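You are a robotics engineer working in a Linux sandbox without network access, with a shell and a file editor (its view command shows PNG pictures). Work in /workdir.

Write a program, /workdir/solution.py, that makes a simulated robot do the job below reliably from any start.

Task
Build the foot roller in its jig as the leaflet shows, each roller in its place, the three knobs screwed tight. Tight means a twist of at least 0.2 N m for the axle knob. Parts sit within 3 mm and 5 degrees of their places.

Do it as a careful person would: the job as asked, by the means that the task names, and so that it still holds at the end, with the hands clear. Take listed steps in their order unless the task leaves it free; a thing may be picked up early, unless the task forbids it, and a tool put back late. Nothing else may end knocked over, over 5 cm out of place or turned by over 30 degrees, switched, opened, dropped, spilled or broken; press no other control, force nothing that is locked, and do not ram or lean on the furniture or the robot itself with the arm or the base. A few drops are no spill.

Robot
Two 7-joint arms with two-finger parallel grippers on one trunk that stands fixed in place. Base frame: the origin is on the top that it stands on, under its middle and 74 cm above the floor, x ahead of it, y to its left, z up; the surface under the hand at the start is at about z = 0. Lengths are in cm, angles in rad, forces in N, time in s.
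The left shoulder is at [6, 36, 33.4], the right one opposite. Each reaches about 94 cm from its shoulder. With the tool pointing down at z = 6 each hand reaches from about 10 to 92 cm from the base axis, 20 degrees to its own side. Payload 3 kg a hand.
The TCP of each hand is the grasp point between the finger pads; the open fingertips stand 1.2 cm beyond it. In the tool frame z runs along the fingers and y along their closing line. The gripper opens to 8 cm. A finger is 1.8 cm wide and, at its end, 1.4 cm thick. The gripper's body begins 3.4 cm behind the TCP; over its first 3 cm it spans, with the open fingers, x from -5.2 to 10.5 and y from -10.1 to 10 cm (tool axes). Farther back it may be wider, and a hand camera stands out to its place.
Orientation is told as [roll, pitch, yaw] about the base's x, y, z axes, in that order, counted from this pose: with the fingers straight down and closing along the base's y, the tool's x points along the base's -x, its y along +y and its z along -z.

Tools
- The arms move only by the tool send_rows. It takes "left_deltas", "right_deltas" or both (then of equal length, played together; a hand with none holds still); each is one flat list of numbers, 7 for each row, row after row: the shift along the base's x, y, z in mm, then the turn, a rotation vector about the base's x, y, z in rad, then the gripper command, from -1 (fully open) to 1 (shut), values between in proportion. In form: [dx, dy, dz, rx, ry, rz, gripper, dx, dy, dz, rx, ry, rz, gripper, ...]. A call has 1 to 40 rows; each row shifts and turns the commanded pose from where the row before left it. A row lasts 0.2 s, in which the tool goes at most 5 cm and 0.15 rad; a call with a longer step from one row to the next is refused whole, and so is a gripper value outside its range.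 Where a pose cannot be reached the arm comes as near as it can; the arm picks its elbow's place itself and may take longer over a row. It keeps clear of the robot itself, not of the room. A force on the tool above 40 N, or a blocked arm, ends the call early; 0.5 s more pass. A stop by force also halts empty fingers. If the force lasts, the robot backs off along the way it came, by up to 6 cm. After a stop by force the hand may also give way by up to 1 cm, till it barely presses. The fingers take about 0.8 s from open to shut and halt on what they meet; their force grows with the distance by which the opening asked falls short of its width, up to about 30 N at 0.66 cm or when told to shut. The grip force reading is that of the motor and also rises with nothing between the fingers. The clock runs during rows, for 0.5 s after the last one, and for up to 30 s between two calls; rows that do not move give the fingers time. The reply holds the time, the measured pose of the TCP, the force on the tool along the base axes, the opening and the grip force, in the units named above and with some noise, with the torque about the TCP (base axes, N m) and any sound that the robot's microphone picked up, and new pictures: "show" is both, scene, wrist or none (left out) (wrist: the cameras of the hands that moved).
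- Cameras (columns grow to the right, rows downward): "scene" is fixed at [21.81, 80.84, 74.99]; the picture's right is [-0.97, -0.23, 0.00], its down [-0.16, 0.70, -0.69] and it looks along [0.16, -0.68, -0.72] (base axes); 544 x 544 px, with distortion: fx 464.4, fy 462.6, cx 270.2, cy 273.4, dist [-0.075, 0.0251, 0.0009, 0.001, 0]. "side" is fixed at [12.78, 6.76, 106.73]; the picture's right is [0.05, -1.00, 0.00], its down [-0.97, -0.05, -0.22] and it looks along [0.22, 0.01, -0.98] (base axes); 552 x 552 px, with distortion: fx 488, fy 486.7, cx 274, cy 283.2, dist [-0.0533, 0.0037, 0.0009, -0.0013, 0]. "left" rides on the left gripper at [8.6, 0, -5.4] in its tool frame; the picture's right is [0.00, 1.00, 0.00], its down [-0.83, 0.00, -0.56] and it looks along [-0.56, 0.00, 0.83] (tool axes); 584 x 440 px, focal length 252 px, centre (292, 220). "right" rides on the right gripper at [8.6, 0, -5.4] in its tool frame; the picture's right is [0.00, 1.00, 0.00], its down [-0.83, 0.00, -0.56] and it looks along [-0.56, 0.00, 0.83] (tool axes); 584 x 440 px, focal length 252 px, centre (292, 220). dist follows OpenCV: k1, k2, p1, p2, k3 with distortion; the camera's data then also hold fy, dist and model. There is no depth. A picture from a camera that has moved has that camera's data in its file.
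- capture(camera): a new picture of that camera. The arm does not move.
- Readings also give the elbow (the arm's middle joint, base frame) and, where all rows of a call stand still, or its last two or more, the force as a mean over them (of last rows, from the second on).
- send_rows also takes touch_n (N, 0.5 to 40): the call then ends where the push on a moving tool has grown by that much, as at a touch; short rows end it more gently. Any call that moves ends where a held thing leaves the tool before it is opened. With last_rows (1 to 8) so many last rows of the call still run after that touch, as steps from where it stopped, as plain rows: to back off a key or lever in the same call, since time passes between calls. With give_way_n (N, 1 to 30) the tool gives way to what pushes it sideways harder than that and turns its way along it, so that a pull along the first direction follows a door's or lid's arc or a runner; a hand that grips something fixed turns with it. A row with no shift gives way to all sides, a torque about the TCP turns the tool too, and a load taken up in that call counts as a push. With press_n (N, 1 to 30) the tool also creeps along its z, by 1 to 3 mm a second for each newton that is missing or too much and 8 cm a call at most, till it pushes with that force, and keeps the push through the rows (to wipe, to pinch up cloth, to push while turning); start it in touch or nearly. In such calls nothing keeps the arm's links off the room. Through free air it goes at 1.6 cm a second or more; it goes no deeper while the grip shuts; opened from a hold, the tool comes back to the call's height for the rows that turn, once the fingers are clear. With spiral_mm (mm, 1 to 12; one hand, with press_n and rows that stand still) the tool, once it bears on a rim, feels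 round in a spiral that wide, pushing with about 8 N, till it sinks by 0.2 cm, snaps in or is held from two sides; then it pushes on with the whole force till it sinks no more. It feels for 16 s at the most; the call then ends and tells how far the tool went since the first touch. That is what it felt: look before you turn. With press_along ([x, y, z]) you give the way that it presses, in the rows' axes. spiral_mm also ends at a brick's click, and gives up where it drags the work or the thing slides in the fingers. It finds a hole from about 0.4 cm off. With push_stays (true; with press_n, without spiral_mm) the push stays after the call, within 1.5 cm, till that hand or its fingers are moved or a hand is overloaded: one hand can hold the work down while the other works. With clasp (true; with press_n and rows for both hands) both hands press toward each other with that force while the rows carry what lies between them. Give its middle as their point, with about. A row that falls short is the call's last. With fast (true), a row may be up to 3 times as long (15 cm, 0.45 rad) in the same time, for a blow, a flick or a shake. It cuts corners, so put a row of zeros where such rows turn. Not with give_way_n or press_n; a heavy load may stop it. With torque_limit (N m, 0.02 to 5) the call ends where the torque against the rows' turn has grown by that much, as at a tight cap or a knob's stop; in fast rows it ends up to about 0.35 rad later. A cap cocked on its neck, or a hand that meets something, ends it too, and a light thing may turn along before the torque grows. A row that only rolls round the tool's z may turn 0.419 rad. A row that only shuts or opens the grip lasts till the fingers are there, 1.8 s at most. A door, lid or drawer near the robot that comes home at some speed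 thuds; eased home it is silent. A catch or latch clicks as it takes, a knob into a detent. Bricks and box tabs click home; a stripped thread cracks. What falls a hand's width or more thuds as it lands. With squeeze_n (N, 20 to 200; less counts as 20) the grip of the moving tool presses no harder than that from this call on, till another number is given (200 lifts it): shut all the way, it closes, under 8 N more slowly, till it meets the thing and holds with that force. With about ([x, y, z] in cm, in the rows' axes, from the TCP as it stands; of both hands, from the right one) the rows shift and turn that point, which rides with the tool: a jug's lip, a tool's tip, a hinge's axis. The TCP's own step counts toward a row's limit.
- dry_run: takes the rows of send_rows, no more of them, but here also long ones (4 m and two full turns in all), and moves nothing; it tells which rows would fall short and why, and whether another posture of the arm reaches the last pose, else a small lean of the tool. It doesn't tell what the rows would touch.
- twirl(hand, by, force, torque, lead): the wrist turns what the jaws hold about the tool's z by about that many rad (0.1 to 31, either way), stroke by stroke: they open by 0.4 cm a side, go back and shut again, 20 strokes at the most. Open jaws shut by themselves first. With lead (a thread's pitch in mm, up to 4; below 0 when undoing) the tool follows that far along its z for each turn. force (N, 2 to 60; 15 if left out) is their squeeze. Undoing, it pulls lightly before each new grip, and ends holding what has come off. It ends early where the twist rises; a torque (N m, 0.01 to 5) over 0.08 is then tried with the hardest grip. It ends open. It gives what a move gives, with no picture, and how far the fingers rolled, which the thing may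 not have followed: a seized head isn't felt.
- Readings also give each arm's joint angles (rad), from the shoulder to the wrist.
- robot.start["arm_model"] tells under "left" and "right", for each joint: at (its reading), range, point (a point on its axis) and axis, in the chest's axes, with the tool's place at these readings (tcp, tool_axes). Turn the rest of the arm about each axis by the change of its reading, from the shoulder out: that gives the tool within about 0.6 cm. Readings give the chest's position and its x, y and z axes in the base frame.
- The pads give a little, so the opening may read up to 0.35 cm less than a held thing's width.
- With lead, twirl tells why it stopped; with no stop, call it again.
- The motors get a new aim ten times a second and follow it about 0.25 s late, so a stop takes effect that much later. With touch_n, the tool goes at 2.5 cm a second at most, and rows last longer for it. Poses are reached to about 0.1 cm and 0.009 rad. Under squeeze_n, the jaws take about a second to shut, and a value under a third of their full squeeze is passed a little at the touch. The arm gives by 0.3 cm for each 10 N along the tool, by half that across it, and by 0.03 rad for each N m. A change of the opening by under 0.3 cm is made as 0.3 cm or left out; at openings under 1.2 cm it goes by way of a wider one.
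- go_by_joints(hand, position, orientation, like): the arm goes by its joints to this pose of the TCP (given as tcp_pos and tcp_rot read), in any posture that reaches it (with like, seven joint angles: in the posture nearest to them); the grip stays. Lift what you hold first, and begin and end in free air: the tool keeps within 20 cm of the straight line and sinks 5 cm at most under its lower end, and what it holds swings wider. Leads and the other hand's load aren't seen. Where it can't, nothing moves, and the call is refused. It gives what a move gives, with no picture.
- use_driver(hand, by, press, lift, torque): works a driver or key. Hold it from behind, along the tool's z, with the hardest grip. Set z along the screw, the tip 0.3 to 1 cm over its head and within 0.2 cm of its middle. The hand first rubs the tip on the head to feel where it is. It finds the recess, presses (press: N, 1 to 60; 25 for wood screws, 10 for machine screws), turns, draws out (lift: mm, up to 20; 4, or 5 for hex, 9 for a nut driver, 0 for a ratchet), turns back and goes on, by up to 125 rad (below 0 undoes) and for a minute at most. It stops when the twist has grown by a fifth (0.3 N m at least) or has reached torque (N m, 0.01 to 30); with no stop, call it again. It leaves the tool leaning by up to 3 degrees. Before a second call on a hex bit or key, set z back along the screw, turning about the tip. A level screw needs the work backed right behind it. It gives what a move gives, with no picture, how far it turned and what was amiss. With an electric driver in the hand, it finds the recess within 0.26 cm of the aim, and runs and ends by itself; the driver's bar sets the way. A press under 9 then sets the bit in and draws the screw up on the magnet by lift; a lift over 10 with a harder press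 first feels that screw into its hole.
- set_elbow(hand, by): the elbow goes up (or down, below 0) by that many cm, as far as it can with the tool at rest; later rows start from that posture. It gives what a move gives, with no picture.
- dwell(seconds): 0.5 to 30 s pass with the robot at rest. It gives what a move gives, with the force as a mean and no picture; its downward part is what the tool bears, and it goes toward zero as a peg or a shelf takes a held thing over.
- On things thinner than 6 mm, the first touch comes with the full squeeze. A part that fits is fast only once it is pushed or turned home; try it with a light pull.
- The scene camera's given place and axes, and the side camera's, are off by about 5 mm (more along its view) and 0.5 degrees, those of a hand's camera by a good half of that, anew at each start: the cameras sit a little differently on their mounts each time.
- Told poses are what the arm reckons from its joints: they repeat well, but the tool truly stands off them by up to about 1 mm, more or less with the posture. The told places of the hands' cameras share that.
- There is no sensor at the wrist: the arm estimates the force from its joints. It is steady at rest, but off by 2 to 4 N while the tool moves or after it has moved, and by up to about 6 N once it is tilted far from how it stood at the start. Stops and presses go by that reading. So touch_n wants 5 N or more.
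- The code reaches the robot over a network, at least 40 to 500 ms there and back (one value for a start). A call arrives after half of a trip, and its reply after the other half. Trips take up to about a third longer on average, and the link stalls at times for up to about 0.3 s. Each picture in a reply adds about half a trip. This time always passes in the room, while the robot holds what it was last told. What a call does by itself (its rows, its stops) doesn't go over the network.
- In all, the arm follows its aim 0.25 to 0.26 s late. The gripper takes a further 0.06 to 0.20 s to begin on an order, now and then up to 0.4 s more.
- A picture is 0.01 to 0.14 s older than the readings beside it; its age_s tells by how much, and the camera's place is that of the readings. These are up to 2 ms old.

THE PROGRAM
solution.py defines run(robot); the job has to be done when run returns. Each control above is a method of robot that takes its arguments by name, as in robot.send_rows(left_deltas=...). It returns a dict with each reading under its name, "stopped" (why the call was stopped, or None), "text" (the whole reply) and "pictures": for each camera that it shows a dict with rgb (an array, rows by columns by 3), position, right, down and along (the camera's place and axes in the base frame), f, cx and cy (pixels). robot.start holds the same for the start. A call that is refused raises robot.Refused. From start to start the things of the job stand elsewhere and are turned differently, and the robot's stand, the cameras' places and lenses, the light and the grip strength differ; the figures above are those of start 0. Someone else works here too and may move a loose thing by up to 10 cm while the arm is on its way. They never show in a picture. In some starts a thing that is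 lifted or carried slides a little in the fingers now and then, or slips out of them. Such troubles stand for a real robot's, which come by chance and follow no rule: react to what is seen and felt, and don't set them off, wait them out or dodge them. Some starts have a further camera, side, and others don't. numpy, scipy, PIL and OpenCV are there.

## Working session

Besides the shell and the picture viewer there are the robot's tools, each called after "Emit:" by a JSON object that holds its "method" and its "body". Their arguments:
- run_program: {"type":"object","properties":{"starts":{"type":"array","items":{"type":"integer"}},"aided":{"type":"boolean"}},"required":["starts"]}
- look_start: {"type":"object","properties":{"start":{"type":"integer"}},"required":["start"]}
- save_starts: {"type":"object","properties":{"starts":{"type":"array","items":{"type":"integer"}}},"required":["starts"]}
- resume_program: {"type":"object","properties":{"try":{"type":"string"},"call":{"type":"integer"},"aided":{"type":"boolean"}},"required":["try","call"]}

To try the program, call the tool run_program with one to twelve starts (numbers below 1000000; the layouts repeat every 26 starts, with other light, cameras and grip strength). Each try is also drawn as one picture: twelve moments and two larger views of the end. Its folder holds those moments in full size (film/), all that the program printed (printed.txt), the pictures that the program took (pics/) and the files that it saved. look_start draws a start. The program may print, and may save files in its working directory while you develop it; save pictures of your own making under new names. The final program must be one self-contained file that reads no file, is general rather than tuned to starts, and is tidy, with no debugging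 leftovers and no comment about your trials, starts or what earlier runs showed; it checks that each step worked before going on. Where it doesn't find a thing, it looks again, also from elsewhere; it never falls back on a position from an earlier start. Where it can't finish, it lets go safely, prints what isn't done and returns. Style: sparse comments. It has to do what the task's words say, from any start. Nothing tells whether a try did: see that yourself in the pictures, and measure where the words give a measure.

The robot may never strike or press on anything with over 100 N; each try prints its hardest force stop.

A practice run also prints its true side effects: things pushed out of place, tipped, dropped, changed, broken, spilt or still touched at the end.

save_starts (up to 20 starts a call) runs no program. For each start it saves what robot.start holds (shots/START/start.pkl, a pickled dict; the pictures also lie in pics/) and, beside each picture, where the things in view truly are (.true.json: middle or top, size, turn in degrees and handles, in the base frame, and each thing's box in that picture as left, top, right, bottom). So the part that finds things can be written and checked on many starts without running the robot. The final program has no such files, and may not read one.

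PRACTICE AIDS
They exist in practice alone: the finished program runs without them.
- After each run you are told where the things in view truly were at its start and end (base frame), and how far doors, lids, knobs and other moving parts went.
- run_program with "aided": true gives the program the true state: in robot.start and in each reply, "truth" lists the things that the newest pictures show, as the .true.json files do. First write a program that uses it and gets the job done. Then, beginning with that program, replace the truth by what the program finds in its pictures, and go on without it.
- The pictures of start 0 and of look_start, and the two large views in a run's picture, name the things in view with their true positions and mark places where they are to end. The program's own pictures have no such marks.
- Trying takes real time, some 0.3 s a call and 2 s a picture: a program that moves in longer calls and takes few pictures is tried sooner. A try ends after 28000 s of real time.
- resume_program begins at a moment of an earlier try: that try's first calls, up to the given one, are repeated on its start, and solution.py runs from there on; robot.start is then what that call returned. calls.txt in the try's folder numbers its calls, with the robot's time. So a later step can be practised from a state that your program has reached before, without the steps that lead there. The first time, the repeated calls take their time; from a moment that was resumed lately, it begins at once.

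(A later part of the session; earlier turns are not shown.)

```bash
cd /workdir && cat src/d_plan.py src/g_hand.py
```

```text
JOINT_WEIGHT = np.array([1.0, 1.0, 0.9, 0.8, 0.4, 0.4, 0.25])
SWIVELS = (0.0, -0.5, 0.5, -1.0, 1.0)
BACK_OFF = np.array([0, 2, 4, 6.5, 9, 12, 15, 18, 21, 25, 29.0])
HOVER_Z = 19.5

# A straight way in along the fingers: its end, where it begins, and the postures on it.
Approach = namedtuple("Approach", "place axes hover postures cost")


class Planner:
    """Finds postures and paths for one arm that keep clear of the room and of the robot."""

    def __init__(self, arm, room):
        self.arm, self.room = arm, room
        self.other = self.other_foot = None
        bearing, radius, height, swivel = (grid.ravel() for grid in np.meshgrid(
            np.arange(-2.1, 2.11, 0.3), (33, 44, 56, 68), (25, 37, 48), (0, -0.8, 0.8)))
        places = arm.shoulder * [1, 1, 0] + np.c_[radius * np.cos(bearing), radius * np.sin(bearing), height]
        q, reached = arm.inverse(places, np.array([tool_axes(yaw) for yaw in bearing]), swivel)
        rolls = np.linspace(arm.low[6] + 0.4, arm.high[6] - 0.4, 6)
        self.nodes = np.vstack([np.c_[q[reached, :6], np.full(reached.sum(), roll)] for roll in rolls])

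    def slack(self, q, tool_balls, close=False, without=(), alone=False):
        """For each posture, the room that is left beyond the margins; they are narrow in close work."""
        centres, radii, link = self.arm.balls(q, tool_balls)
        tool, moving, outer = link == 7, link >= 3, link >= 5
        tips = np.r_[np.zeros(len(self.arm.link), bool), tool_balls[:, 2] > -3] if close else np.zeros_like(tool)
        margin = np.where(tips, 0.2, np.where(tool, 0.5, 1.0)) if close else np.full(len(link), 2.0)
        things = self.room.distance(centres[:, moving].reshape(-1, 3), without).reshape(len(centres), -1)
        things -= 2.5 * np.abs(np.sin(np.atleast_2d(q)[:, 4:5])) * (link[moving] < 6) * close
        limbs, girth = centres[:, link >= 2], radii[link >= 2]
        own = np.linalg.norm(centres[:, outer, None] - centres[:, None, (link == 1) | (link == 2)], axis=3)
        robot = np.min([
            ball_gaps(limbs, girth, MAST_BALLS) - (1.2 if close else 3.0),
            ball_gaps(limbs, girth, self.other_foot if alone else self.other) - (2.0 if close else 4.0),
            ball_gaps(centres[:, outer], radii[outer], self.arm.hull[self.arm.link == 0]) - 1.5,
        ], axis=0)
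        return np.min([
            (things - (radii + margin)[moving]).min(1),
            (centres[..., 2] - radii - margin)[:, moving & ~(tool & close)].min(1) - (0 if close else 3.0),
            (self.room.wall_distance(limbs) - girth).min(1) - 1.5,
            (own.min(2) - radii[outer]).min(1) - 6.3 - 3.0,
            np.minimum(robot, robot / 3) if close else robot,
        ], axis=0)

    def other_gap(self, q, tool_balls):
        centres, radii, link = self.arm.balls(q, tool_balls)
        return ball_gaps(centres[:, link >= 2], radii[link >= 2], self.other).min()

    def approach(self, places, axes, tool_balls, near, without=(), costs=0.0):
        """The best of the given tool poses that can be come at in a straight line, or None."""
        places, costs = np.broadcast_to(places, (len(axes), 3)), np.broadcast_to(costs, len(axes))
        hulls = places[:, None] + tool_balls[:, :3] @ axes.transpose(0, 2, 1)
        gaps = self.room.distance(hulls.reshape(-1, 3), without).reshape(len(axes), -1) - tool_balls[:, 3]
        fits = np.flatnonzero(gaps.min(1) > 0.2)
        best = None
        for swivel in SWIVELS:
            if best is not None and best.cost < costs.min() + 2 * abs(swivel) + 1:
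                break
            ways = {k: [] for k in fits}
            alive, q, least = fits, None, np.full(len(axes), 1.5)
            for back in BACK_OFF:
                if not len(alive):
                    break
                at = places[alive] - back * axes[alive, :, 2]
                q, good = self.arm.inverse(at, axes[alive], swivel, q)
                least[alive] = np.minimum(least[alive], self.slack(q, tool_balls, True, without, alone=True))
                # Near a stretched wrist the robot would swing its elbow round by itself.
                good &= (least[alive] > 0) & ((q[:, 5] > 0.3) | (np.abs(q[:, 4]) < 0.2))
                free = good & (back >= 6) & (self.slack(q, tool_balls, alone=True) > 0)
                for k, posture, hover, is_free in zip(alive, q, at, free):
                    ways[k].append(posture)
                    cost = (costs[k] + 2 * abs(swivel) + 3 * (1.5 - least[k]) + 0.2 * max(0, HOVER_Z - hover[2])
                            + 0.15 * np.abs(posture - near).max())
                    if is_free and (best is None or cost < best.cost):
                        best = Approach(places[k], axes[k], hover, np.array(ways[k]), cost)
                good &= ~(free & (at[:, 2] >= HOVER_Z))
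                alive, q = alive[good], q[good]
        return best

    def free_nodes(self, tool_balls, roll=None, alone=False):
        """The map's postures that are in free air, and their slack; with a roll, only those near it."""
        nodes = self.nodes if roll is None else self.nodes[np.abs(self.nodes[:, 6] - roll) < 1.0]
        slack = self.slack(nodes, tool_balls, alone=alone)
        return nodes[slack > 0.3], slack[slack > 0.3]

    def sweep(self, a, b):
        return np.linspace(a, b, 2 + int(np.abs((b - a) * JOINT_WEIGHT).sum() / 0.04))

    def path(self, start, goal, tool_balls, alone=False):
        """Postures from start to goal with clear straight joint moves between them, or None."""
        ends = np.array([start, goal])
        places, axes = self.arm.forward(ends)
        least = self.slack(ends, tool_balls, alone=alone) - 0.3
        nodes = slack = None
        # The slack that is asked for grows with the distance from the two ends, up to a wish.
        for wish, growth in ((3.0, 0.15), (1.0, 0.1), (-0.3, 0.05), (-1.1, 0.02)):
            def clear(a, b):
                q = self.sweep(a, b)
                asked = (least + growth * cdist(self.arm.forward(q)[0], places)).min(1)
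                return (self.slack(q, tool_balls, alone=alone) >= np.minimum(asked, wish)).all()

            if clear(start, goal):
                return [start, goal]
            if nodes is None:
                nodes, slack = self.free_nodes(tool_balls, alone=alone)
                lifts = [self.arm.inverse(places + UP * rise, axes, seed=ends)[0] for rise in (5, 12)]
            route = find_route(np.vstack([ends, *lifts, nodes[slack > wish]]), clear)
            if route:
                return route
        return None


def find_route(nodes, clear):
    """A short way from the first posture to the second by way of the others, or None."""
    lengths = cdist(nodes * JOINT_WEIGHT, nodes * JOINT_WEIGHT)
    edges = np.zeros_like(lengths)
    for k, row in enumerate(lengths):
        nearest = np.argsort(row)[1:50 if k < 6 else 25]
        edges[k, nearest] = edges[nearest, k] = row[nearest] + 0.2
    edges, checked = csr_matrix(edges), set()
    for _ in range(200):
        costs, before = dijkstra(edges, indices=1, return_predecessors=True)
        if costs[0] > 1e3:
            return None
        route = [0]
        while route[-1] != 1:
            route.append(before[route[-1]])
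        for a, b in zip(route, route[1:]):
            if (a, b) not in checked and not clear(nodes[a], nodes[b]):
                edges[a, b] = edges[b, a] = 1e4
                break
            checked.add((a, b))
        else:
            short = [0]
            while short[-1] < len(route) - 1:
                here = short[-1]
                short.append(next(k for k in range(len(route) - 1, here, -1)
                                  if k == here + 1 or clear(nodes[route[here]], nodes[route[k]])))
            return [nodes[route[k]] for k in short]
    return None


# How each part is taken: the TCP's height over its foot, the opening, and the widths that mean it is held.
Grip = namedtuple("Grip", "height opening least most")
GRIPS = {"axle board": Grip(12.4, 3.5, 0.55, 1.3), "side board": Grip(1.45, 6.5, 4.8, 5.45),
         "knob": Grip(1.5, 4.5, 2.15, 3.0), **{kind: Grip(2.7, 5.9, 3.8, 4.7) for kind in ROLLERS}}

# The tilts at which the hand still clears the table when it sets a part down.
TILT_RANGE = {"knob": (-0.64, 0.95), **dict.fromkeys(ROLLERS, (-0.66, 1.0))}


class Hold(namedtuple("Hold", "thing place axes")):
    """A part in the fingers, with its foot's place and its axes in the tool's frame."""

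    @classmethod
    def of(cls, thing, place, axes):
        """The hold that a tool at this pose gets; the fingers draw the part into their middle."""
        own = axes.T @ thing.axes
        return cls(thing, (thing.middle - place) @ axes * [1, 0, 1] - own[:, 2] * OUTLINES[thing.kind][3] / 2, own)

    def solid(self):
        return self.place + SOLIDS[self.thing.kind] @ self.axes.T

    def balls(self):
        hull = self.thing.balls()
        return np.c_[self.place + hull[:, :3] @ self.axes.T, hull[:, 3]]

    def tool_pose(self, place, yaw):
        """Where the tool has to be for the part to stand upright at a place."""
        axes = turn(UP * yaw) @ self.axes.T
        return place - axes @ self.place, axes

    def release(self):
        """The tool's tilt that sets the part down most nearly upright: its cost, the tilt, and the part's lean then."""
        x, y, z = self.axes[:, 2]
        upright = np.arctan2(x, -z)
        if not self.thing.lean:
            return 0.0, upright, 0.0
        if abs(y) > 0.7:
            return 1.5, 0.0, np.pi / 2
        options = []
        for quarters in (0, 1, -1, 2):
            rank = abs(quarters) if self.thing.kind == "knob" else quarters % 2
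            ideal = wrap(upright + quarters * np.pi / 2)
            tilt = np.clip(ideal, *TILT_RANGE[self.thing.kind])
            options.append((rank + (40 if rank else 1.5) * (ideal - tilt) ** 2, tilt, rank * np.pi / 2))
        return min(options)


def fit_hold(view, place, axes, hold):
    """How a board sits in the fingers, by its outline."""
    def moved(values):
        swing = turn(values[3:])
        return Hold(hold.thing, swing @ hold.place + values[:3], swing @ hold.axes)

    def model(values):
        return place + moved(values).solid() @ axes.T

    doubt = {"axle board": [0.1, 0.02, 0.5, 0.01, 0.01, 0.1],
             "side board": [0.5, 0.02, 0.3, 0.003, 0.05, 0.003]}[hold.thing.kind]
    values, support = fit_outline([view], model, np.zeros(6), doubt, (1.2, 0.6, 0.3), "board")
    return moved(values) if support > 0.3 else hold


class Hand:
    """One arm: its readings, the pose last asked of it, and its moves."""

    def __init__(self, robot, name, room):
        self.robot, self.name = robot, name
        self.arm = Arm(robot.start, name)
        self.planner = Planner(self.arm, room)
        self.other = self.hold = self.way = self.jig = None
        self.mount = np.zeros(6)
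        self.opening = self.width = 8.0
        self.read(robot.start)
        self.aim = self.place, self.axes

    def pair(self, other):
        self.other = other
        self.planner.other_foot = np.vstack([other.arm.hull[other.arm.link == 0], [[*other.arm.shoulder, 6.8]]])

    def read(self, reply):
        self.place = np.array(reply[self.name + "_tcp_pos"])
        self.axes = Rotation.from_euler("xyz", reply[self.name + "_tcp_rot"]).as_matrix() @ DOWN_POSE
        self.q = np.array(reply[self.name + "_joint angles"])
        self.gap = reply[self.name + "_finger_gap"]
        self.moment = np.array(reply[self.name + "_moment"])
        return reply

    def check_hold(self, stopped):
        if not self.hold:
            return
        moved = "left the tool" in (stopped or "")
        if moved:
            self.rows(count=5)
        if self.gap < 0.4:
            lost, self.hold = self.hold, None
            raise Slipped(lost.thing.kind, self.place + self.axes @ lost.place)
        if moved or abs(self.gap - self.width) > 0.35:
            self.width = self.gap
            raise Trouble(f"the {self.hold.thing.kind} part has shifted in the fingers")

    def held_place(self):
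        return self.place + self.axes @ self.hold.place

    def tool_balls(self, loaded=True):
        load = [self.hold.balls()] if self.hold and loaded else []
        return np.vstack([HAND_BALLS, finger_balls(max(self.gap, self.opening)), *load])

    def hull(self, q=None, loaded=True):
        centres, radii, _ = self.arm.balls(self.q if q is None else q, self.tool_balls(loaded))
        return np.c_[centres.reshape(-1, 3), np.tile(radii, len(centres))]

    def order(self):
        return 1 - self.opening / 4

    def rows(self, shift=np.zeros(3), twist=np.zeros(3), count=1, **options):
        row = [*(10 * shift / count), *(twist / count), self.order()]
        return self.read(self.robot.send_rows(**{self.name + "_deltas": [float(v) for v in row] * count}, **options))

    def line(self, place, axes=None, step=3.0, **options):
        """Goes straight to a pose; False if something stopped it on the way."""
        start, axes = self.aim[0], self.aim[1] if axes is None else axes
        shift, twist = place - start, turn_between(self.aim[1], axes)
        count = int(np.clip(np.ceil(max(np.linalg.norm(shift) / step, np.linalg.norm(twist) / 0.1)), 1, 40))
        stopped = self.rows(shift, twist, count, **options)["stopped"]
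        miss = np.linalg.norm(self.place - place)
        if stopped:
            part = np.clip((self.place - start) @ shift / max(shift @ shift, 1e-6), 0, 1)
            self.aim = start + part * shift, turn(part * twist) @ self.aim[1]
        elif miss > 0.2 or np.linalg.norm(turn_between(self.axes, axes)) > 0.03:
            self.aim = self.place, self.axes
        else:
            self.aim = np.array(place), axes
        self.check_hold(stopped)
        return not stopped and miss < 0.6

    def shift(self, by, twist=np.zeros(3), **options):
        return self.line(self.aim[0] + by, turn(twist) @ self.aim[1], **options)

    def touch_down(self, height, step):
        """Lowers the held part's foot to a height, or until it rests on something; gives the height it came to."""
        for force in (6, 9):
            if self.shift(UP * (height - self.held_place()[2]), step=step, touch_n=force):
                break
        return self.held_place()[2]

    def twirl(self, angle):
        options = {"torque": 0.35, "lead": 1.0} if angle > 0 else {"lead": -1.0}
        reply = self.read(self.robot.twirl(hand=self.name, by=angle, force=15, **options))
        self.aim, self.opening = (self.place, self.axes), self.gap
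        return reply

    def grip(self, opening):
        self.opening = opening
        self.rows()
        self.width = self.gap

    def let_go(self):
        hold, self.hold = self.hold, None
        self.grip(GRIPS[hold.thing.kind].opening)

    def enter(self, way):
        """Goes to where a straight way in begins, and makes sure that the robot would go in and out again."""
        self.travel(way.postures[-1], way.postures)
        self.way = way
        rows = [float(v) for sign in (1, -1) for v in [*(sign * (way.place - way.hover)), 0, 0, 0, self.order()] * 10]
        if "would fall short" in self.robot.dry_run(**{self.name + "_deltas": rows})["text"]:
            raise Trouble(f"the {self.name} hand would come too near the robot")

    def leave(self):
        """Goes back out of the straight way that it is on."""
        if self.way:
            _, axes, hover, postures, _ = self.way
            left = (self.aim[0] - hover) @ axes[:, 2]
            if left > 0.1:
                self.shift(-left * axes[:, 2])
            self.way = None
            if np.linalg.norm(self.place - hover) > 2.0 and not (self.line(hover, axes) or self.hop(postures[-1])):
                raise Trouble(f"the {self.name} hand can't back out")

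    def hop(self, q):
        """Goes by the joints to a posture; False if the robot won't."""
        (place,), (axes,) = self.arm.forward(q)
        angles = Rotation.from_matrix(axes @ DOWN_POSE).as_euler("xyz")
        try:
            reply = self.read(self.robot.go_by_joints(hand=self.name, position=place.tolist(),
                                                      orientation=angles.tolist(), like=q.tolist()))
        except self.robot.Refused:
            return False
        arrived = not reply["stopped"] and np.linalg.norm(self.place - place) < 0.6
        self.aim = (place, axes) if arrived else (self.place, self.axes)
        self.check_hold(reply["stopped"])
        if not arrived:
            raise Trouble(f"the {self.name} arm was stopped on its way")
        return True

    def follow(self, goal):
        """Makes a straight joint move; what the robot won't do by its joints is done in short lines."""
        for _ in range(16):
            if self.hop(goal):
                return
            (place,), (axes,) = self.arm.forward(goal)
            left = np.linalg.norm(place - self.place) / 9 + np.linalg.norm(turn_between(self.axes, axes))
            if left > 2 and self.hop((self.q + goal) / 2):
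                continue
            (place,), (axes,) = self.arm.forward(self.q + (goal - self.q) / max(1.0, left))
            if not self.line(place, axes):
                break
            if left <= 1:
                return
        raise Trouble(f"the {self.name} arm can't go on")

    def stages(self, a, b):
        """Splits a joint move until each piece stays near its straight line."""
        way = self.arm.forward(np.linspace(a, b, 9))[0]
        bulge = np.linalg.norm(way - np.linspace(way[0], way[-1], 9), axis=1).max()
        if bulge < 9 and way[:, 2].min() > min(way[0, 2], way[-1, 2]) - 2.5 and np.abs(b - a).max() < 3.0:
            return [b]
        return self.stages(a, (a + b) / 2) + self.stages((a + b) / 2, b)

    def travel(self, goal, then=(), polite=False):
        """Goes to a posture through free air. The other arm makes room, also for the postures in then."""
        self.leave()
        path = None if polite else self.planner.path(self.q, goal, self.tool_balls(), alone=True)
        if path:
            swept = [self.planner.sweep(a, b)[::3] for a, b in zip(path, path[1:])]
            self.other.avoid(self.hull(np.vstack([*swept, goal, *then])))
        self.planner.other = self.other.hull()
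        path = self.planner.path(self.q, goal, self.tool_balls())
        if not path or self.planner.other_gap(np.vstack([goal, *then]), self.tool_balls()) < 0.5:
            raise Trouble(f"the {self.name} arm finds no clear way")
        for a, b in zip(path, path[1:]):
            for q in self.stages(a, b):
                self.follow(q)

    def avoid(self, balls):
        """Moves this arm out of the way of the given balls, if it is in it."""
        def gaps(q):
            centres, radii, link = self.arm.balls(q, self.tool_balls())
            lower = ball_gaps(centres[:, link == 1], radii[link == 1], balls)
            return np.minimum(ball_gaps(centres[:, link > 1], radii[link > 1], balls), 3 * lower)

        balls = balls[np.unique(np.round(balls / 2.5), axis=0, return_index=True)[1]]
        now = gaps(self.q)[0]
        if now > 7.5:
            return
        self.planner.other = self.other.hull()
        nodes, slack = self.planner.free_nodes(self.tool_balls(), self.q[6])
        room = gaps(nodes)
        merit = (np.minimum(room, 9) + 0.2 * np.minimum(room, 20) + 0.5 * np.minimum(slack, 7)
                 - np.linalg.norm((nodes - self.q) * JOINT_WEIGHT, axis=1))
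        for k in np.argsort(-merit)[:4]:
            if room[k] > now + 0.7 and self.planner.path(self.q, nodes[k], self.tool_balls()):
                return self.travel(nodes[k], polite=True)
```

```bash
cd /workdir && cat src/e_view.py src/f_find.py src/f_scene.py
```

```text
CAMERA_PLACE = np.array([8.6, 0.0, -5.4])
CAMERA_AXES = np.array([[0.0, 1.0, 0.0], [-0.828, 0.0, -0.561], [-0.561, 0.0, 0.828]]).T


class View:
    """A picture with its camera. Colours are log ratios, counted from those of the blue table."""

    def __init__(self, picture, mount=np.zeros(6)):
        self.told_place = np.array(picture["position"], float)
        axes = np.transpose([picture[key] for key in ("right", "down", "along")])
        self.told_axes = Rotation.from_matrix(axes).as_matrix()
        self.focal = np.array([picture["f"], picture.get("fy", picture["f"])])
        self.centre = np.array([picture["cx"], picture["cy"]]) - 0.5
        self.lens = np.array(picture.get("dist", np.zeros(5)))
        self.remount(mount)

        self.rgb = np.asarray(picture["rgb"], np.float32)
        self.size = np.array(self.rgb.shape[1::-1])
        red, green, blue = np.log(cv2.GaussianBlur(self.rgb, (0, 0), 0.8) + 10).transpose(2, 0, 1)
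        tones = np.dstack([blue - red, green - (red + blue) / 2, (red + green + blue) / 3])
        lit = tones[..., 2] > np.percentile(tones[..., 2], 75) - 1.0
        table = lit & (np.abs(tones[..., 0] - np.percentile(tones[lit, 0], 97)) < 0.12) & (tones[..., 1] < 0.2)
        self.tones = tones - np.median(tones[table], axis=0)
        blue, green, light = self.tones.transpose(2, 0, 1)
        grey = (blue > -0.5) & (blue < -0.13) & (np.abs(green) < 0.12)
        wood = (blue < -0.49) & (green > -0.035) & (green < 0.18)
        self.colours = {name: mask.astype(np.float32) for name, mask in {
            "table": (blue > -0.13) & (np.abs(green) < 0.14) & (light > -0.85),
            "jig": grey & (light > -0.2), "knob": grey & (light < -0.2), "studded": green > 0.18,
            "ridged": (blue < -0.49) & (green <= -0.035), "fluted": wood, "wood": wood,
            "board": wood & (blue < -0.57)}.items()}
        self.coolness = self.rgb[..., 2] - self.rgb[..., 0]
        self.darkness = -self.rgb[..., :2].mean(2)
        self.open = np.ones_like(self.coolness)

    def remount(self, mount):
        """Corrects the told camera pose by a shift and a turn in the camera's own axes."""
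        self.place = self.told_place + self.told_axes @ mount[:3]
        self.axes = self.told_axes @ turn(mount[3:])

    def project(self, points):
        local = (np.asarray(points, float) - self.place) @ self.axes
        flat = local[..., :2] / np.maximum(local[..., 2:], 1e-3)
        if self.lens.any():
            flat = np.clip(flat, -1.2, 1.2)
            x, y, square = flat[..., 0], flat[..., 1], (flat ** 2).sum(-1)
            k1, k2, p1, p2, k3 = self.lens
            gain = 1 + square * (k1 + square * (k2 + square * k3))
            flat = np.stack([x * gain + 2 * p1 * x * y + p2 * (square + 2 * x * x),
                             y * gain + 2 * p2 * x * y + p1 * (square + 2 * y * y)], -1)
        return np.clip(self.centre + self.focal * flat, -1e4, 1e4)

    def inside(self, pixels, border=2):
        return ((pixels >= border) & (pixels < self.size - 1 - border)).all(-1)

    def steepness(self, points):
        rays = self.place - points
        return rays[..., 2] / np.linalg.norm(rays, axis=-1)

    def pixel_size(self, point):
        return np.linalg.norm(self.place - point) / self.focal[0]

    def blur(self, point):
        return self.pixel_size(point) / self.steepness(point)

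    def cover(self, balls=np.zeros((0, 4)), solids=()):
        """Marks what the robot and other tall things hide."""
        hidden = np.zeros(self.rgb.shape[:2], np.uint8)
        depths = (balls[:, :3] - self.place) @ self.axes[:, 2]
        for pixel, depth, radius in zip(self.project(balls[:, :3]), depths, balls[:, 3]):
            if depth > radius + 1 and np.abs(pixel).max() < 1500:
                cv2.circle(hidden, tuple(int(v) for v in pixel), int(self.focal[0] * (radius + 0.5) / depth), 1, -1)
        for points in solids:
            ahead = points[(points - self.place) @ self.axes[:, 2] > 2]
            if len(ahead) > 2:
                cv2.fillConvexPoly(hidden, cv2.convexHull(self.project(ahead).astype(np.int32)), 1)
        self.open[hidden > 0] = 0

    def shows(self, points, border=2):
        pixels = self.project(points)
        return self.inside(pixels, border) & (sample(self.open, pixels) > 0.5)

    def share(self, colour, points):
        """How much of the given points has that colour."""
        return sample(self.colours[colour], self.project(points)).mean()


def sample(image, pixels, method=cv2.INTER_LINEAR):
    grid = np.ascontiguousarray(pixels.reshape(len(pixels) if pixels.ndim > 1 else 1, -1, 2), np.float32)
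    values = cv2.remap(image, grid, None, method, borderMode=cv2.BORDER_REPLICATE)
    return values.reshape(pixels.shape[:-1] + image.shape[2:])


CELL = 0.4
GROUND = np.stack(np.meshgrid(np.arange(-16, 100, CELL), np.arange(-104, 104, CELL), 0.0, indexing="ij"), -1)[:, :, 0]


def box(length, width, height):
    return np.array([[x * length / 2, y * width / 2, z] for z in (0, height) for x in (-1, 1) for y in (-1, 1)])


def rings(*profile, count=24):
    angles = np.arange(count) * 2 * np.pi / count
    return np.vstack([np.c_[r * np.cos(angles), r * np.sin(angles), np.full(count, z)] for r, z in profile])


SOLIDS = {"jig": box(*JIG), "knob": rings((1.32, 0), (1.32, 1.1), (1.08, 1.47), (0.5, 1.62)),
          "leaflet": np.array([[x * LEAFLET[0] / 2, y, z] for x in (-1, 1) for y, z in
                               ((0, 0), (LEAFLET[1] / 2, LEAFLET[2] / 2), LEAFLET[1:], (LEAFLET[1] - 3, 0))]),
          **{kind: box(17.51, 5.17, 1.52) for kind in BOARDS},
          **{kind: rings((1.75, 0), (2.16, 0.35), (2.16, 3.25), (1.75, 3.6)) for kind in ROLLERS}}


def find_edges(view, points, reach, colour=None, by_light=False):
    """Follows the outline of a convex solid and seeks its edge in the picture, up to reach cm aside.

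    Gives, for each spot on the outline: its weights on the points, the outward normal, the edge's pixel,
    and whether an edge was found. Without a colour, the edge is that between the table and anything else.
    """
    corners = view.project(points)
    order = cv2.convexHull(corners.astype(np.float32), returnPoints=False)[:, 0]
    sides = corners[np.roll(order, -1)] - corners[order]
    lengths = np.linalg.norm(sides, axis=1) + 1e-9
    run = np.linspace(0, lengths.sum(), int(np.clip(lengths.sum() / 3, 24, 240)), endpoint=False)
    side = np.searchsorted(np.cumsum(lengths), run, "right")
    part = ((run - (np.cumsum(lengths) - lengths)[side]) / lengths[side])[:, None]
    weights = np.eye(len(points))[order[side]] * (1 - part) + np.eye(len(points))[np.roll(order, -1)[side]] * part
    spots, along = view.project(weights @ points), sides[side] / lengths[side, None]
    normals = along[:, ::-1] * [1, -1]

    span = np.ceil(max(reach / view.pixel_size(points.mean(0)), 2.0)) + 1
    steps = np.arange(-span, span + 0.01, 0.25)
    lines = spots[:, None] + normals[:, None] * steps[:, None]
    image = view.darkness if by_light else view.coolness
    profile = sum(sample(image, lines + k * along[:, None], cv2.INTER_CUBIC) for k in (-1, 0, 1)) / 3
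    own = view.colours[colour] if colour else 1 - view.colours["table"]
    inner, outer = (sample(own, lines[:, 4:-4] + k * normals[:, None]) for k in (-2.5, 3.5))
    slope = profile[:, 8:] - profile[:, :-8]
    rated = np.where((inner > 0.5) & (outer < 0.5), slope, 0)
    peak, rows = rated[:, 1:-1].argmax(1) + 1, np.arange(len(spots))
    before, top, after = (slope[rows, peak + k] for k in (-1, 0, 1))
    offsets = steps[peak + 4] + 0.125 * np.clip((before - after) / np.minimum(before - 2 * top + after, -1e-6), -1, 1)
    edges = spots + normals * offsets[:, None]
    found = (rated[rows, peak] > 3) & (top >= before) & (top >= after)
    return weights, normals, edges, found & view.inside(edges, 4) & (sample(view.open, edges) > 0.5)


def fit_outline(views, model, guess, doubt, reaches, colour=None, by_light=False):
    """Adjusts the values that model turns into a solid until its outline lies on the pictures' edges.

    Doubt is how far each value may stray. Gives the values and the share of the outline that bears them out.
    """
    values, doubt, support = np.array(guess, float), np.array(doubt), 0.0
    for reach in reaches:
        points = model(values)
        seen = [(view, *find_edges(view, points, reach, colour, by_light)) for view in views]
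        if sum(found.sum() for *_, found in seen) < 10:
            return values, 0.0
        pixel = np.mean([view.pixel_size(points.mean(0)) for view in views])

        def misses(trial):
            solid = model(trial)
            return np.concatenate([((view.project(weights[found] @ solid) - edges[found]) * normals[found]).sum(1)
                                   for view, weights, normals, edges, found in seen])

        for scale in np.array([3, 1.5, 1, 1]) * max(0.4, 0.25 * reach / pixel):
            miss = misses(values)
            jac = np.array([(misses(values + step) - miss) * 1e3 for step in np.diag(doubt) / 1e3])
            weighted = jac * 0.2 / (1 + (miss / scale) ** 2)
            values = values - doubt * np.linalg.solve(weighted @ jac.T + np.eye(len(values)),
                                                      weighted @ miss + (values - guess) / doubt)
        support = (np.abs(misses(values)) < max(1.3, 0.25 / pixel)).sum() / sum(len(found) for *_, found in seen)
    return values, support


def fit_thing(views, thing, reaches=(1.0, 0.5), colour=None):
    """A copy of the thing, moved on its level to where the pictures show it, and the support for that."""
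    def placed(values):
        return Thing(thing.kind, [*values[:2], thing.place[2]], values[2], thing.lean)

    doubt = 3.0, 3.0, 1e-6 if thing.kind in ROUND and not thing.lies else 0.3
    values, support = fit_outline(views, lambda v: placed(v).world(SOLIDS[thing.kind]),
                                  [*thing.place[:2], thing.yaw], doubt, reaches, colour)
    return placed(values), support


def fit_mount(views, jig):
    """How a hand's camera really sits and where the jig is, from views of its top face; and the support."""
    face = box(*JIG[:2], JIG[2] - 0.1)[4:]

    def model(values):
        for view in views:
            view.remount(values[:6])
        return Thing("jig", [*values[6:8], 0], values[8]).world(face)

    jig = fit_thing(views[:2], jig, (2.0, 1.0))[0]
    values, support = fit_outline(views, model, [0] * 6 + [*jig.place[:2], jig.yaw],
                                  [0.25, 0.25, 0.4] + [0.005] * 3 + [5, 5, 1], (1.5, 0.8, 0.4, 0.3), by_light=True)
    return values[:6], Thing("jig", [*values[6:8], 0], values[8]), support


def find_hole(view, centre, axes, radius, reach):
    """The middle of a dark round hole in the plane through centre, and how much darker than its rim it is."""
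    step = radius / 12
    ticks = np.arange(-round(reach / step) - 24, round(reach / step) + 25) * step
    grid = centre + np.stack(np.meshgrid(ticks, ticks, 0.0, indexing="ij"), -1)[:, :, 0] @ axes.T
    light = np.log(10 - sample(view.darkness, view.project(grid)))
    disc, inner, outer = (patch(1, 0, 0, 0, rounding=size, size=22) for size in (12, 13, 21))
    rim = outer & ~inner
    rows, columns = np.indices(rim.shape) - 22
    sides = [average(light, rim & half) for half in (rows > 6, rows < -6, columns > 6, columns < -6)]
    darker = (np.min(sides, axis=0) - average(light, disc))[24:-24, 24:-24]
    scores = (np.mean(sides, axis=0) - average(light, disc))[24:-24, 24:-24] + 0.3 * darker
    cell = np.unravel_index(scores.argmax(), scores.shape)
    return grid[24:-24, 24:-24][cell], darker[cell]


def fit_round(view, guess, reaches=(1.0, 0.5)):
    """A roller or a knob in the pose that suits the picture best, and the support for that.

    A hole on top shows a roller to stand upright and a knob to be upside down; a knob's dome has none.
    The guessed pose is favoured, the more the less the view can tell.
    """
    knob, pixel, options = guess.kind == "knob", view.pixel_size(guess.place), []
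    vague = knob and pixel > (0.125 if view.steepness(guess.place) > 0.85 else 0.085)
    favour = 0.3 if vague else max(0.02, 2 * pixel - 0.23)
    lying = [(guess.yaw + k * np.pi / 6, np.pi / 2) for k in range(12 if knob else 6)]
    for yaw, lean in [(0.0, 0.0)] + [(0.0, np.pi)] * knob + lying:
        thing, support = fit_thing([view], Thing(guess.kind, guess.place, yaw, lean), reaches)
        points = thing.world(SOLIDS[thing.kind])
        weights, normals, edges, found = find_edges(view, points, 0.4)
        misses = ((view.project(weights @ points) - edges) * normals).sum(1)
        score = (found * np.exp(-(misses / max(0.8, 0.08 / pixel)) ** 2)).mean()
        if lean == np.pi * knob:
            top = thing.place + UP * (thing.outline[3] - 0.1)
            contrast = find_hole(view, top, np.eye(3), 0.3 if knob else BORE_R, 0.35)[1]
            if contrast > 0.8:
                return thing, support
            score += 0.6 * (contrast - 0.45)
        elif knob and lean and (thing.middle - view.place) @ thing.axes[:, 2] > 0.4 * pixel * view.focal[0]:
            score += 0.3 * (find_hole(view, thing.world([0, 0, 0]), thing.axes, 0.3, 0.3)[1] - 0.3)
        options.append((score + favour * thing.is_near(guess, 5.0, 0.12), thing, support))
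    return max(options, key=lambda option: option[0])[1:]


def patch(step, yaw, length, width, centre=(0, 0), rounding=0.0, size=14):
    """A mask of a turned rectangle with round corners; its rows run along x, its columns along y."""
    ticks = np.arange(-round(size / step), round(size / step) + 1) * step
    points = np.stack(np.meshgrid(ticks, ticks, indexing="ij"), -1) @ turn(UP * yaw)[:2, :2] - centre
    return outside(np.abs(points[..., 0]) - length / 2, np.abs(points[..., 1]) - width / 2) <= rounding


def average(image, mask):
    return cv2.filter2D(image, -1, mask.astype(np.float32) / mask.sum(), borderType=cv2.BORDER_CONSTANT)


def peaks(scores, least, apart):
    """Cells of the local bests, the best first."""
    scores, cells = scores.copy(), []
    while scores.max() > least and len(cells) < 8:
        row, column = np.unravel_index(scores.argmax(), scores.shape)
        cells.append((row, column))
        cv2.circle(scores, (int(column), int(row)), int(apart), -1.0, -1)
    return cells


def ends_there(view, thing):
    """Whether both ends of a board or of the jig are in sight, and where they should be."""
    colour, half = "jig" if thing.kind == "jig" else "wood", OUTLINES[thing.kind][0]
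    for end in (-1, 1):
        within, beyond = (thing.world([[end * (half + out), y, 0.8] for y in np.linspace(-1.8, 1.8, 5)])
                          for out in (-1, 1.8))
        if view.shows(beyond).mean() < 0.5 or view.share(colour, within) < 0.35 or view.share(colour, beyond) > 0.65:
            return False
    return True


def axle_contrast(view, board):
    """How far thin rods stand out from their background where a board's axles would be."""
    rods = board.world([[x, 0, z] for x in (-PITCH, 0, PITCH) for z in np.arange(3.5, 12.6)])
    rods = rods[view.shows(rods, 8)]
    if len(rods) < 6:
        return None
    aside = np.cross(view.place - rods, UP)
    aside /= np.linalg.norm(aside, axis=1, keepdims=True)
    tones = sample(view.tones, view.project(rods[:, None] + aside[:, None] * np.c_[[-1.0, 1.0, -0.25, 0, 0.25]]))
    contrast = np.linalg.norm(tones[:, 2:, None] - tones[:, None, :2], axis=3).min(2).max(1)
    return np.median(contrast)


def find_things(view, known=(), with_jig=False):
    """The parts that a picture shows on the table; those that are known are expected to lie as before."""
    step, ground = CELL, GROUND + 1.2 * UP
    valid = view.shows(ground) & (view.steepness(ground) > 0.5)
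    if valid.sum() < 500:
        return []
    column, row, columns, rows = cv2.boundingRect(valid.astype(np.uint8))
    ground, valid = (grid[row:row + rows, column:column + columns] for grid in (ground, valid))
    pixels = view.project(ground)
    maps = {name: sample(mask, pixels) * valid for name, mask in view.colours.items()}

    guesses, yaws = [], np.arange(30) * np.pi / 30
    for kind, colour, (length, width, _) in [("side board", "wood", BOARD)] + [("jig", "jig", JIG)] * with_jig:
        scores, votes = [], maps[colour] - maps["table"]
        for yaw in yaws:
            inner = patch(step, yaw, length, width)
            band = patch(step, yaw, length + 3, width + 3) & ~inner
            scores.append(average(votes, inner) - average(votes, band) / 2)
        scores = np.array(scores)
        guesses += [Thing(kind, ground[cell] * [1, 1, 0], yaws[scores[(..., *cell)].argmax()])
                    for cell in peaks(scores.max(0), 0.72, 4.5 / step)]
    for kind in ROUND:
        radius = OUTLINES[kind][2]
        inner = patch(step, 0, 0, 0, rounding=radius, size=4.4)
        band = patch(step, 0, 0, 0, rounding=radius + 1.6, size=4.4) & ~inner
        spill = average(maps[kind], band)
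        scores = (average(maps[kind], inner) + (average(maps["table"], band) - spill) / 2) * (spill < 0.36)
        guesses += [Thing(kind, ground[cell] * [1, 1, 0]) for cell in peaks(scores, 0.72, 1.7 * radius / step)]

    things = []
    for guess in guesses:
        if any(thing.covers(guess.place, 1.0) for thing in things):
            continue
        for old in known:
            if old.kind == guess.kind and old.covers(guess.place, 0.7):
                guess = Thing(old.kind, guess.place, old.yaw, old.lean)
        thing, support = fit_round(view, guess) if guess.kind in ROUND else fit_thing([view], guess)
        if support < 0.5 or np.linalg.norm(thing.place - guess.place) > 2.5:
            continue
        if not (view.shows(thing.world(SOLIDS[thing.kind])).mean() > 0.9 if thing.kind in ROUND
                else ends_there(view, thing)):
            continue
        if thing.kind in BOARDS:
            contrast = axle_contrast(view, thing)
            if contrast is None:
                continue
            thing.kind = "axle board" if contrast > 0.155 else "side board"
        thing.blur = view.blur(thing.place)
        things.append(thing)
    return things


def find_leaflet(views, table):
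    """The leaning sheet: its lower edge has table in front and at both ends, and none behind."""
    seen, width, best = table[::2, ::2].astype(np.float32), LEAFLET[0], (0.0, None)
    for yaw in np.radians(np.arange(-170, -9, 2.5)):
        behind, front, left, right = (average(seen, patch(2 * CELL, yaw, *size, centre, size=26)) for size, centre in (
            ((width - 4, 6), (0, 4)), ((width, 2), (0, -1.5)),
            ((3, 4), (-width / 2 - 2, 0.5)), ((3, 4), (width / 2 + 2, 0.5))))
        scores = (2 * front + left + right) / 4 - 2 * behind
        cell = np.unravel_index(scores.argmax(), scores.shape)
        if scores[cell] > best[0]:
            best = scores[cell], Thing("leaflet", GROUND[::2, ::2][cell], yaw)
    if best[0] < 0.7:
        return None
    return fit_thing(views, best[1], (3.0, 1.5, 0.8))[0]


WALL_NORMALS = np.array([heading(angle)[:2] for angle in np.radians(np.arange(-100, 100.1, 2.5))])


class Scene(Room):
    """The room as the pictures so far show it. A wall may stand wherever the table has not been seen to go on."""

    def __init__(self):
        super().__init__()
        self.table = np.zeros(GROUND.shape[:2], bool)
        self.walls = np.c_[WALL_NORMALS, np.zeros(len(WALL_NORMALS))]
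        self.jig = None

    def widen(self, balls):
        self.walls[:, 2] = np.maximum(self.walls[:, 2], (balls[:, :2] @ WALL_NORMALS.T + balls[:, 3:]).max(0))

    def loose(self, *kinds):
        return [thing for thing in self.things if thing.kind in kinds and not thing.built]

    def screens(self, with_build):
        """Solids that hide what lies behind them."""
        prisms = MAST_FOOT + [row for thing in self.things if thing.built and with_build for row in thing.prisms()]
        solids = [box(2 * (length + rounding), 2 * (width + rounding), top) @ turn(UP * yaw).T + [x, y, 0]
                  for x, y, yaw, length, width, rounding, top in prisms]
        return solids + ([self.leaflet.world(SOLIDS["leaflet"])] if self.leaflet else [])

    def chart(self, view):
        clean = cv2.morphologyEx(view.colours["table"].astype(np.uint8), cv2.MORPH_OPEN, np.ones((3, 3), np.uint8))
        _, labels, stats, _ = cv2.connectedComponentsWithStats(clean)
        large = (clean > 0) & (stats[labels, cv2.CC_STAT_AREA] > 1500)
        seen = view.shows(GROUND) & (view.steepness(GROUND) > 0.42)
        seen &= sample(large.astype(np.float32), view.project(GROUND)) > 0.9
        self.table |= seen
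        points = GROUND[cv2.erode(seen.astype(np.uint8), np.ones((3, 3), np.uint8)) > 0][::5]
        if len(points):
            doubt = 0.018 * np.linalg.norm(points - view.place, axis=1) / view.steepness(points)
            self.widen(np.c_[points, 2.8 - doubt])

    def update(self, view):
        """Takes in what a picture shows. Things are sought only once the leaflet's drawings can be left out."""
        self.chart(view)
        if not self.leaflet:
            return
        for thing in self.loose(*BOARDS, *ROUND):
            core = thing.world(0.5 * SOLIDS[thing.kind] + UP * OUTLINES[thing.kind][3] / 4)
            if view.shows(core).all() and view.steepness(thing.place) > 0.5 and view.share("table", core) > 0.7:
                self.things.remove(thing)
        for thing in find_things(view, self.loose(*ROUND), self.jig is None):
            if thing.kind == "jig":
                thing.built, self.jig = True, thing
            elif any(other.covers(thing.place, 0.5) for other in self.things
                     if other.built or (other.kind in BOARDS and thing.kind in ROUND)):
                continue
            olds = [old for old in self.loose(*BOARDS, *ROUND)
                    if old.covers(thing.place, 1.0) or thing.covers(old.place, 1.0) or old.kind == thing.kind in BOARDS]
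            same = [old for old in olds
                    if np.linalg.norm(old.place - thing.place) < 1.5 and old.blur < 0.8 * thing.blur]
            self.things = [old for old in self.things if old not in olds] + (same[:1] or [thing])
```

```bash
cd /workdir && cat dev.py cl.py lg.sh sm.sh; sh lg.sh 026 53 | tail -50; tail -40 runs/026_start53/calls.txt | cut -c1-220
```

```text
# ---- development logging
import sys,os,time,pickle,functools,traceback
np.set_printoptions(precision=2,suppress=True,linewidth=200)
class Spy:
    def __init__(s,robot):
        s.r=robot;s.start=robot.start;s.Refused=robot.Refused;s.n=0;s.t=0;s.truth=robot.start.get('truth');s.pics=[];s.job=None;s.tag='';s.shares=[];s.calls=[];s.leaf=None
    def __getattr__(s,name):
        f=getattr(s.r,name)
        def call(**k):
            s.n+=1
            try: r=f(**k)
            except s.Refused as e:
                print(f'  #{s.n} REFUSED {name} {str(e)[:40]}',np.array(k.get('position',0)),k.get('hand'));raise
            s.t=r.get('t',s.t)
            if r.get('truth'): s.truth=r['truth']
            s.calls.append((s.n,name,s.tag,k,{a:b for a,b in r.items() if a not in('pictures','truth')},[h.aim for h in s.job.hands]))
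            for t in r.get('truth') or ():
                if 'leaflet' in t['name']:
                    if s.leaf and t['centre']!=s.leaf: print(f'  #{s.n} LEAFLET MOVED',s.leaf,t['centre'])
                    s.leaf=t['centre']
            if name=='go_by_joints' and np.abs(np.array(r[k['hand']+'_joint angles'])-k['like']).max()>0.3: print(f'  #{s.n} POSTURE',np.array(r[k['hand']+'_joint angles']),np.array(k['like']))
            if name=='dry_run':
                if 'short' in r['text']: print(f'  #{s.n} DRY',r['text'][-170:])
                return r
            opts={a:b for a,b in k.items() if a in('touch_n','press_n','spiral_mm','by')}
            if name=='capture':
                h=[h for h in s.job.hands if h.name==k['camera']][0]
                s.pics.append(dict(n=s.n,tag=s.tag,hand=h.name,place=h.place,axes=h.axes,gap=h.gap,mount=h.mount,q=[x.q for x in s.job.hands],gaps=[x.gap for x in s.job.hands],hold=h.hold and (h.hold.thing.kind,h.hold.place,h.hold.axes),truth=r.get('truth'),jig=h.jig and (h.jig.place,h.jig.yaw)))
                if h.hold and r.get('truth'):
                    c=h.held_place()+(h.axes@h.hold.axes)[:,2]*(7.53 if h.hold.thing.kind=='axle board' else OUTLINES[h.hold.thing.kind][3]/2)
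                    t=min(r['truth'],key=lambda t:np.linalg.norm(np.array(t['centre'])-c))
                    print(f"  #{s.n} pic{len(s.pics)} inhand {t['name']} err(tool) {(np.array(t['centre'])-c)@h.axes} tilt {t['tilt']} yaw {t['yaw']} vs {np.degrees(np.arctan2(*(h.axes@h.hold.axes)[1::-1,0])):.1f}")
            elif r.get('stopped') or name=='twirl' or 'spiral_mm' in k:
                h=k.get('hand') or ('left' if 'left_deltas' in k else 'right')
                extra=' '.join(l for l in r['text'].split('\n') if not l.startswith(('left_','right_','t:','chest','truth')))[:260] if name=='twirl' or 'spiral_mm' in k else r['stopped'][:90]
                H=s.job.hands[HANDS.index(h)];foot=np.array(r[h+'_tcp_pos'])+(H.axes@H.hold.place if H.hold else 0)
                print(f"  #{s.n} {name} {opts} {foot} F{r[h+'_ft_force']} gap {r[h+'_finger_gap']} {extra}")
            return r
        return call
def brief(x):
    if isinstance(x,Hand): return x.name
    if isinstance(x,Thing): return f'{x.kind}@{x.place[:2]}'+(f' lean{x.lean:.1f} yaw{x.yaw:.2f}' if x.lean else '')
    if isinstance(x,Approach): return f'cost{x.cost:.1f} tilt{np.arccos(np.clip(-x.axes[2,2],-1,1)):.2f} yaw{yaw_of(x.axes):.1f}'
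    if isinstance(x,Step): return f'{x.kind},{x.axle},{x.height:.1f}'
    if isinstance(x,np.ndarray): return str(x)
    return str(x)[:70]
def traced(name):
    f=getattr(Job,name)
    @functools.wraps(f)
    def g(self,*a,**k):
        R=self.robot;old=R.tag;R.tag=name
        if name not in QUIET: print(f'#{R.n} t{R.t:.0f} cpu{time.process_time():.0f} pic{len(R.pics)} {name}',*map(brief,a))
        try: r=f(self,*a,**k)
        finally: R.tag=old
        if name=='take' and not r: print('  take -> False')
        if name=='calibrate': print('  mount',a[0].mount[:3]*10,np.degrees(a[0].mount[3:]),a[0].jig and (a[0].jig.place,round(np.degrees(a[0].jig.yaw),2)))
        if name=='survey': print('  missing',self.missing(),len(self.scene.things))
        return r
    setattr(Job,name,g)
QUIET=('view_from','make_room','presence','thread_roller','seat_board','screw_knob')
for n_ in ('survey','calibrate','take','set_aside','make_room','fit','recover','view_from','thread_roller','seat_board','screw_knob','stand_up','stop'):
    if hasattr(Job,n_): traced(n_)
_pres=Job.presence
def _pres2(self,hand,goal):
    for r in _pres(self,hand,goal):
        self.robot.shares.append((goal.kind[:3],round(float(r),2)));yield r
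Job.presence=_pres2
_init=Job.__init__
def _init2(self,robot):
    robot.job=self;_init(self,robot)
Job.__init__=_init2
_travel=Hand.travel
def _travel2(self,goal,then=(),polite=False):
    try: return _travel(self,goal,then,polite)
    except Slipped: raise
    except Trouble as e:
        R=self.robot;print(f'  #{R.n} travel failed: {e}',self.q,goal)
        raise
Hand.travel=_travel2
_run=run
def run(robot):
    sys.stdout=open('out.txt','w',1);spy=Spy(robot)
    try: _run(spy)
    except Exception: traceback.print_exc(file=sys.stdout)
    print('END',spy.n,spy.t,'cpu',time.process_time(),'low shares',[x for x in spy.shares if x[1]<0.9])
    pickle.dump(spy.calls,open('calls.pkl','wb'))
    pickle.dump((spy.pics,{k:v for k,v in robot.start.items() if k!='pictures'}),open('log.pkl','wb'))
import pickle,sys,numpy as np
np.set_printoptions(precision=2,suppress=True,linewidth=200)
C=pickle.load(open(f'runs/{sys.argv[1]}/calls.pkl','rb'))
for n,name,tag,k,r,aims in C:
    if int(sys.argv[2])<=n<=int(sys.argv[3]):
        h=k.get('hand') or k.get('camera') or ('left' if 'left_deltas' in k else 'right')
        if h+'_tcp_pos' in r: print(n,name[:6],k.get('touch_n',''),r['t'],r[h+'_tcp_pos'],r[h+'_tcp_rot'],r[h+'_finger_gap'],r[h+'_ft_force'],r[h+'_moment'],(r.get('stopped') or '')[-30:])
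f=/workdir/runs/$1_start$2/out.txt
echo "== $2"; sed -e 's/stopped in row [0-9]* ([a-z]* hand): the force on the tool changed.*/touch/' -e 's/[a-z]* joints allow a turn about the tool.s z of: \[[^]]*\]//' -e 's/ cpu[0-9]*//' -e 's/ F\[[^]]*\]//' -e 's/send_rows //' $f | cut -c1-${3:-200}
# summary of a run batch: sh sm.sh 022
for d in /workdir/runs/$1_start*; do s=${d##*start}; echo "== $s: $(grep -c 'take -> False' $d/out.txt) false, $(grep -c REFUSED $d/out.txt) refused, $(grep -c 'send_rows' $d/out.txt) touches, $(grep -c 'is built' $d/out.txt) built, $(grep '^END' $d/out.txt | sed 's/cpu \([0-9]*\)[.0-9]*/cpu \1/')"; grep "Trying again\|Stopped\|Traceback\|Error\|LEAFLET\|DRY" $d/out.txt | sed 's/Trying again: //; s/ part slipped out of the fingers/ SLIP/' | cut -c1-140 | uniq -c | tr -s ' ' | tr '\n' ';'; echo; done | grep -v '^$'
  #293 {'touch_n': 9} [37.52 -4.04 13.37] gap 5.19 touch
#298 t438 pic57 fit knob,-1,15.0
#298 t438 pic57 take left knob@[21.24 -1.13] cost0.1 tilt0.00 yaw-2.9
  #313 {'touch_n': 6} [37.83 -9.72 15.83] gap 2.58 touch
  #314 {'touch_n': 9} [37.84 -9.74 15.83] gap 2.58 touch
  #317 {'touch_n': 6} [37.49 -9.78 15.55] gap 2.56 touch
  #318 {'touch_n': 9} [37.49 -9.79 15.55] gap 2.56 touch
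  #319 twirl {'by': 2.3} [37.48 -9.85 16.98] gap 4.09 fingers rolled: 2.304 strokes: 2
  #321 twirl {'by': 14.0} [37.43 -9.74 16.65] gap 4.14 fingers rolled: 13.998 strokes: 6
  #323 twirl {'by': 14.0} [37.42 -9.76 16.44] gap 4.2 fingers rolled: 13.998 strokes: 6
  #325 twirl {'by': 14.0} [37.45 -9.76 16.41] gap 4.22 fingers rolled: 7.522 strokes: 5 stopped: the twist at the wrist rose to the torque asked for
#328 t627 pic60 fit knob,0,15.0
#328 t627 pic60 take left knob@[39.05 11.33] cost3.4 tilt0.00 yaw-1.6
  #344 {'touch_n': 6} [37.82 -4.01 15.85] gap 2.5 touch
  #345 {'touch_n': 9} [37.84 -4.03 15.85] gap 2.5 touch
  #348 {'touch_n': 6} [37.46 -4.05 15.77] gap 2.5 touch
  #349 {'touch_n': 9} [37.45 -4.06 15.54] gap 2.5 touch
  #350 twirl {'by': 2.3} [37.53 -3.98 17.01] gap 3.91 fingers rolled: 2.304 strokes: 2
  #352 twirl {'by': 14.0} [37.47 -3.98 16.71] gap 3.93 fingers rolled: 13.998 strokes: 6
  #354 twirl {'by': 14.0} [37.43 -3.97 16.54] gap 4.07 fingers rolled: 13.998 strokes: 6
  #356 twirl {'by': 14.0} [37.42 -3.96 16.42] gap 4.12 fingers rolled: 7.662 strokes: 5 stopped: the twist at the wrist rose to the torque asked for
#359 t820 pic63 fit knob,1,15.0
#359 t820 pic63 take left knob@[13.35 -4.08] cost8.3 tilt0.45 yaw2.6
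#371 t836 pic65 set_aside left
#379 t851 pic65 take left knob@[46. 16.] cost0.1 tilt0.00 yaw-2.9
  #394 {'touch_n': 6} [37.8   1.66 15.82] gap 2.67 touch
  #395 {'touch_n': 9} [37.83  1.65 15.82] gap 2.67 touch
  #398 {'touch_n': 6} [37.47  1.74 15.78] gap 2.67 touch
  #399 {'touch_n': 9} [37.5   1.79 15.58] gap 2.67 touch
  #400 twirl {'by': 2.3} [37.41  1.74 17.31] gap 4.2 fingers rolled: 2.304 strokes: 2
  #401 twirl {'by': -12.304} [37.45  1.79 17.51] gap 4.14 fingers rolled: -12.305 strokes: 6
Trying again: the knob part slipped out of the fingers.
#402 t946 pic67 recover the knob part slipped out of the fingers
#418 t973 pic73 fit knob,1,15.0
Trying again: no knob part is in reach.
#450 t1026 pic87 recover no knob part is in reach
#450 t1026 pic87 fit knob,1,15.0
Trying again: no knob part is in reach.
#481 t1084 pic101 recover no knob part is in reach
#481 t1084 pic101 fit knob,1,15.0
Trying again: no knob part is in reach.
#516 t1148 pic115 recover no knob part is in reach
#516 t1148 pic115 fit knob,1,15.0
Trying again: no knob part is in reach.
#545 t1198 pic129 recover no knob part is in reach
#545 t1198 pic129 fit knob,1,15.0
#575 t1248 pic143 stop
#575 t1248 pic143 recover
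Stopped: no knob part is in reach. Not fitted: knob
END 575 1247.5 116.248263794 low shares []
536 1183.4 s capture
537 1185.5 s go_by_joints
538 1185.6 s capture
539 1188.6 s go_by_joints
540 1190.7 s go_by_joints
541 1190.8 s capture
542 1194.6 s go_by_joints
543 1194.7 s capture
544 1197.7 s go_by_joints
545 1197.8 s capture
546 1200.9 s go_by_joints
547 1203.3 s go_by_joints
548 1203.4 s capture
549 1206.3 s go_by_joints
550 1206.4 s capture
551 1209.7 s go_by_joints
552 1209.8 s capture
553 1212.4 s go_by_joints
554 1212.6 s capture
555 1216.9 s go_by_joints
556 1217.0 s capture
557 1220.1 s go_by_joints
558 1222.3 s go_by_joints
559 1222.4 s capture
560 1225.6 s go_by_joints
561 1225.7 s capture
562 1228.7 s go_by_joints
563 1228.9 s capture
564 1231.0 s go_by_joints
565 1231.1 s capture
566 1234.4 s go_by_joints
567 1234.5 s capture
568 1238.0 s go_by_joints
569 1238.1 s capture
570 1239.8 s go_by_joints
571 1239.9 s capture
572 1245.5 s go_by_joints
573 1245.6 s capture
574 1247.5 s go_by_joints
575 1247.6 s capture
```

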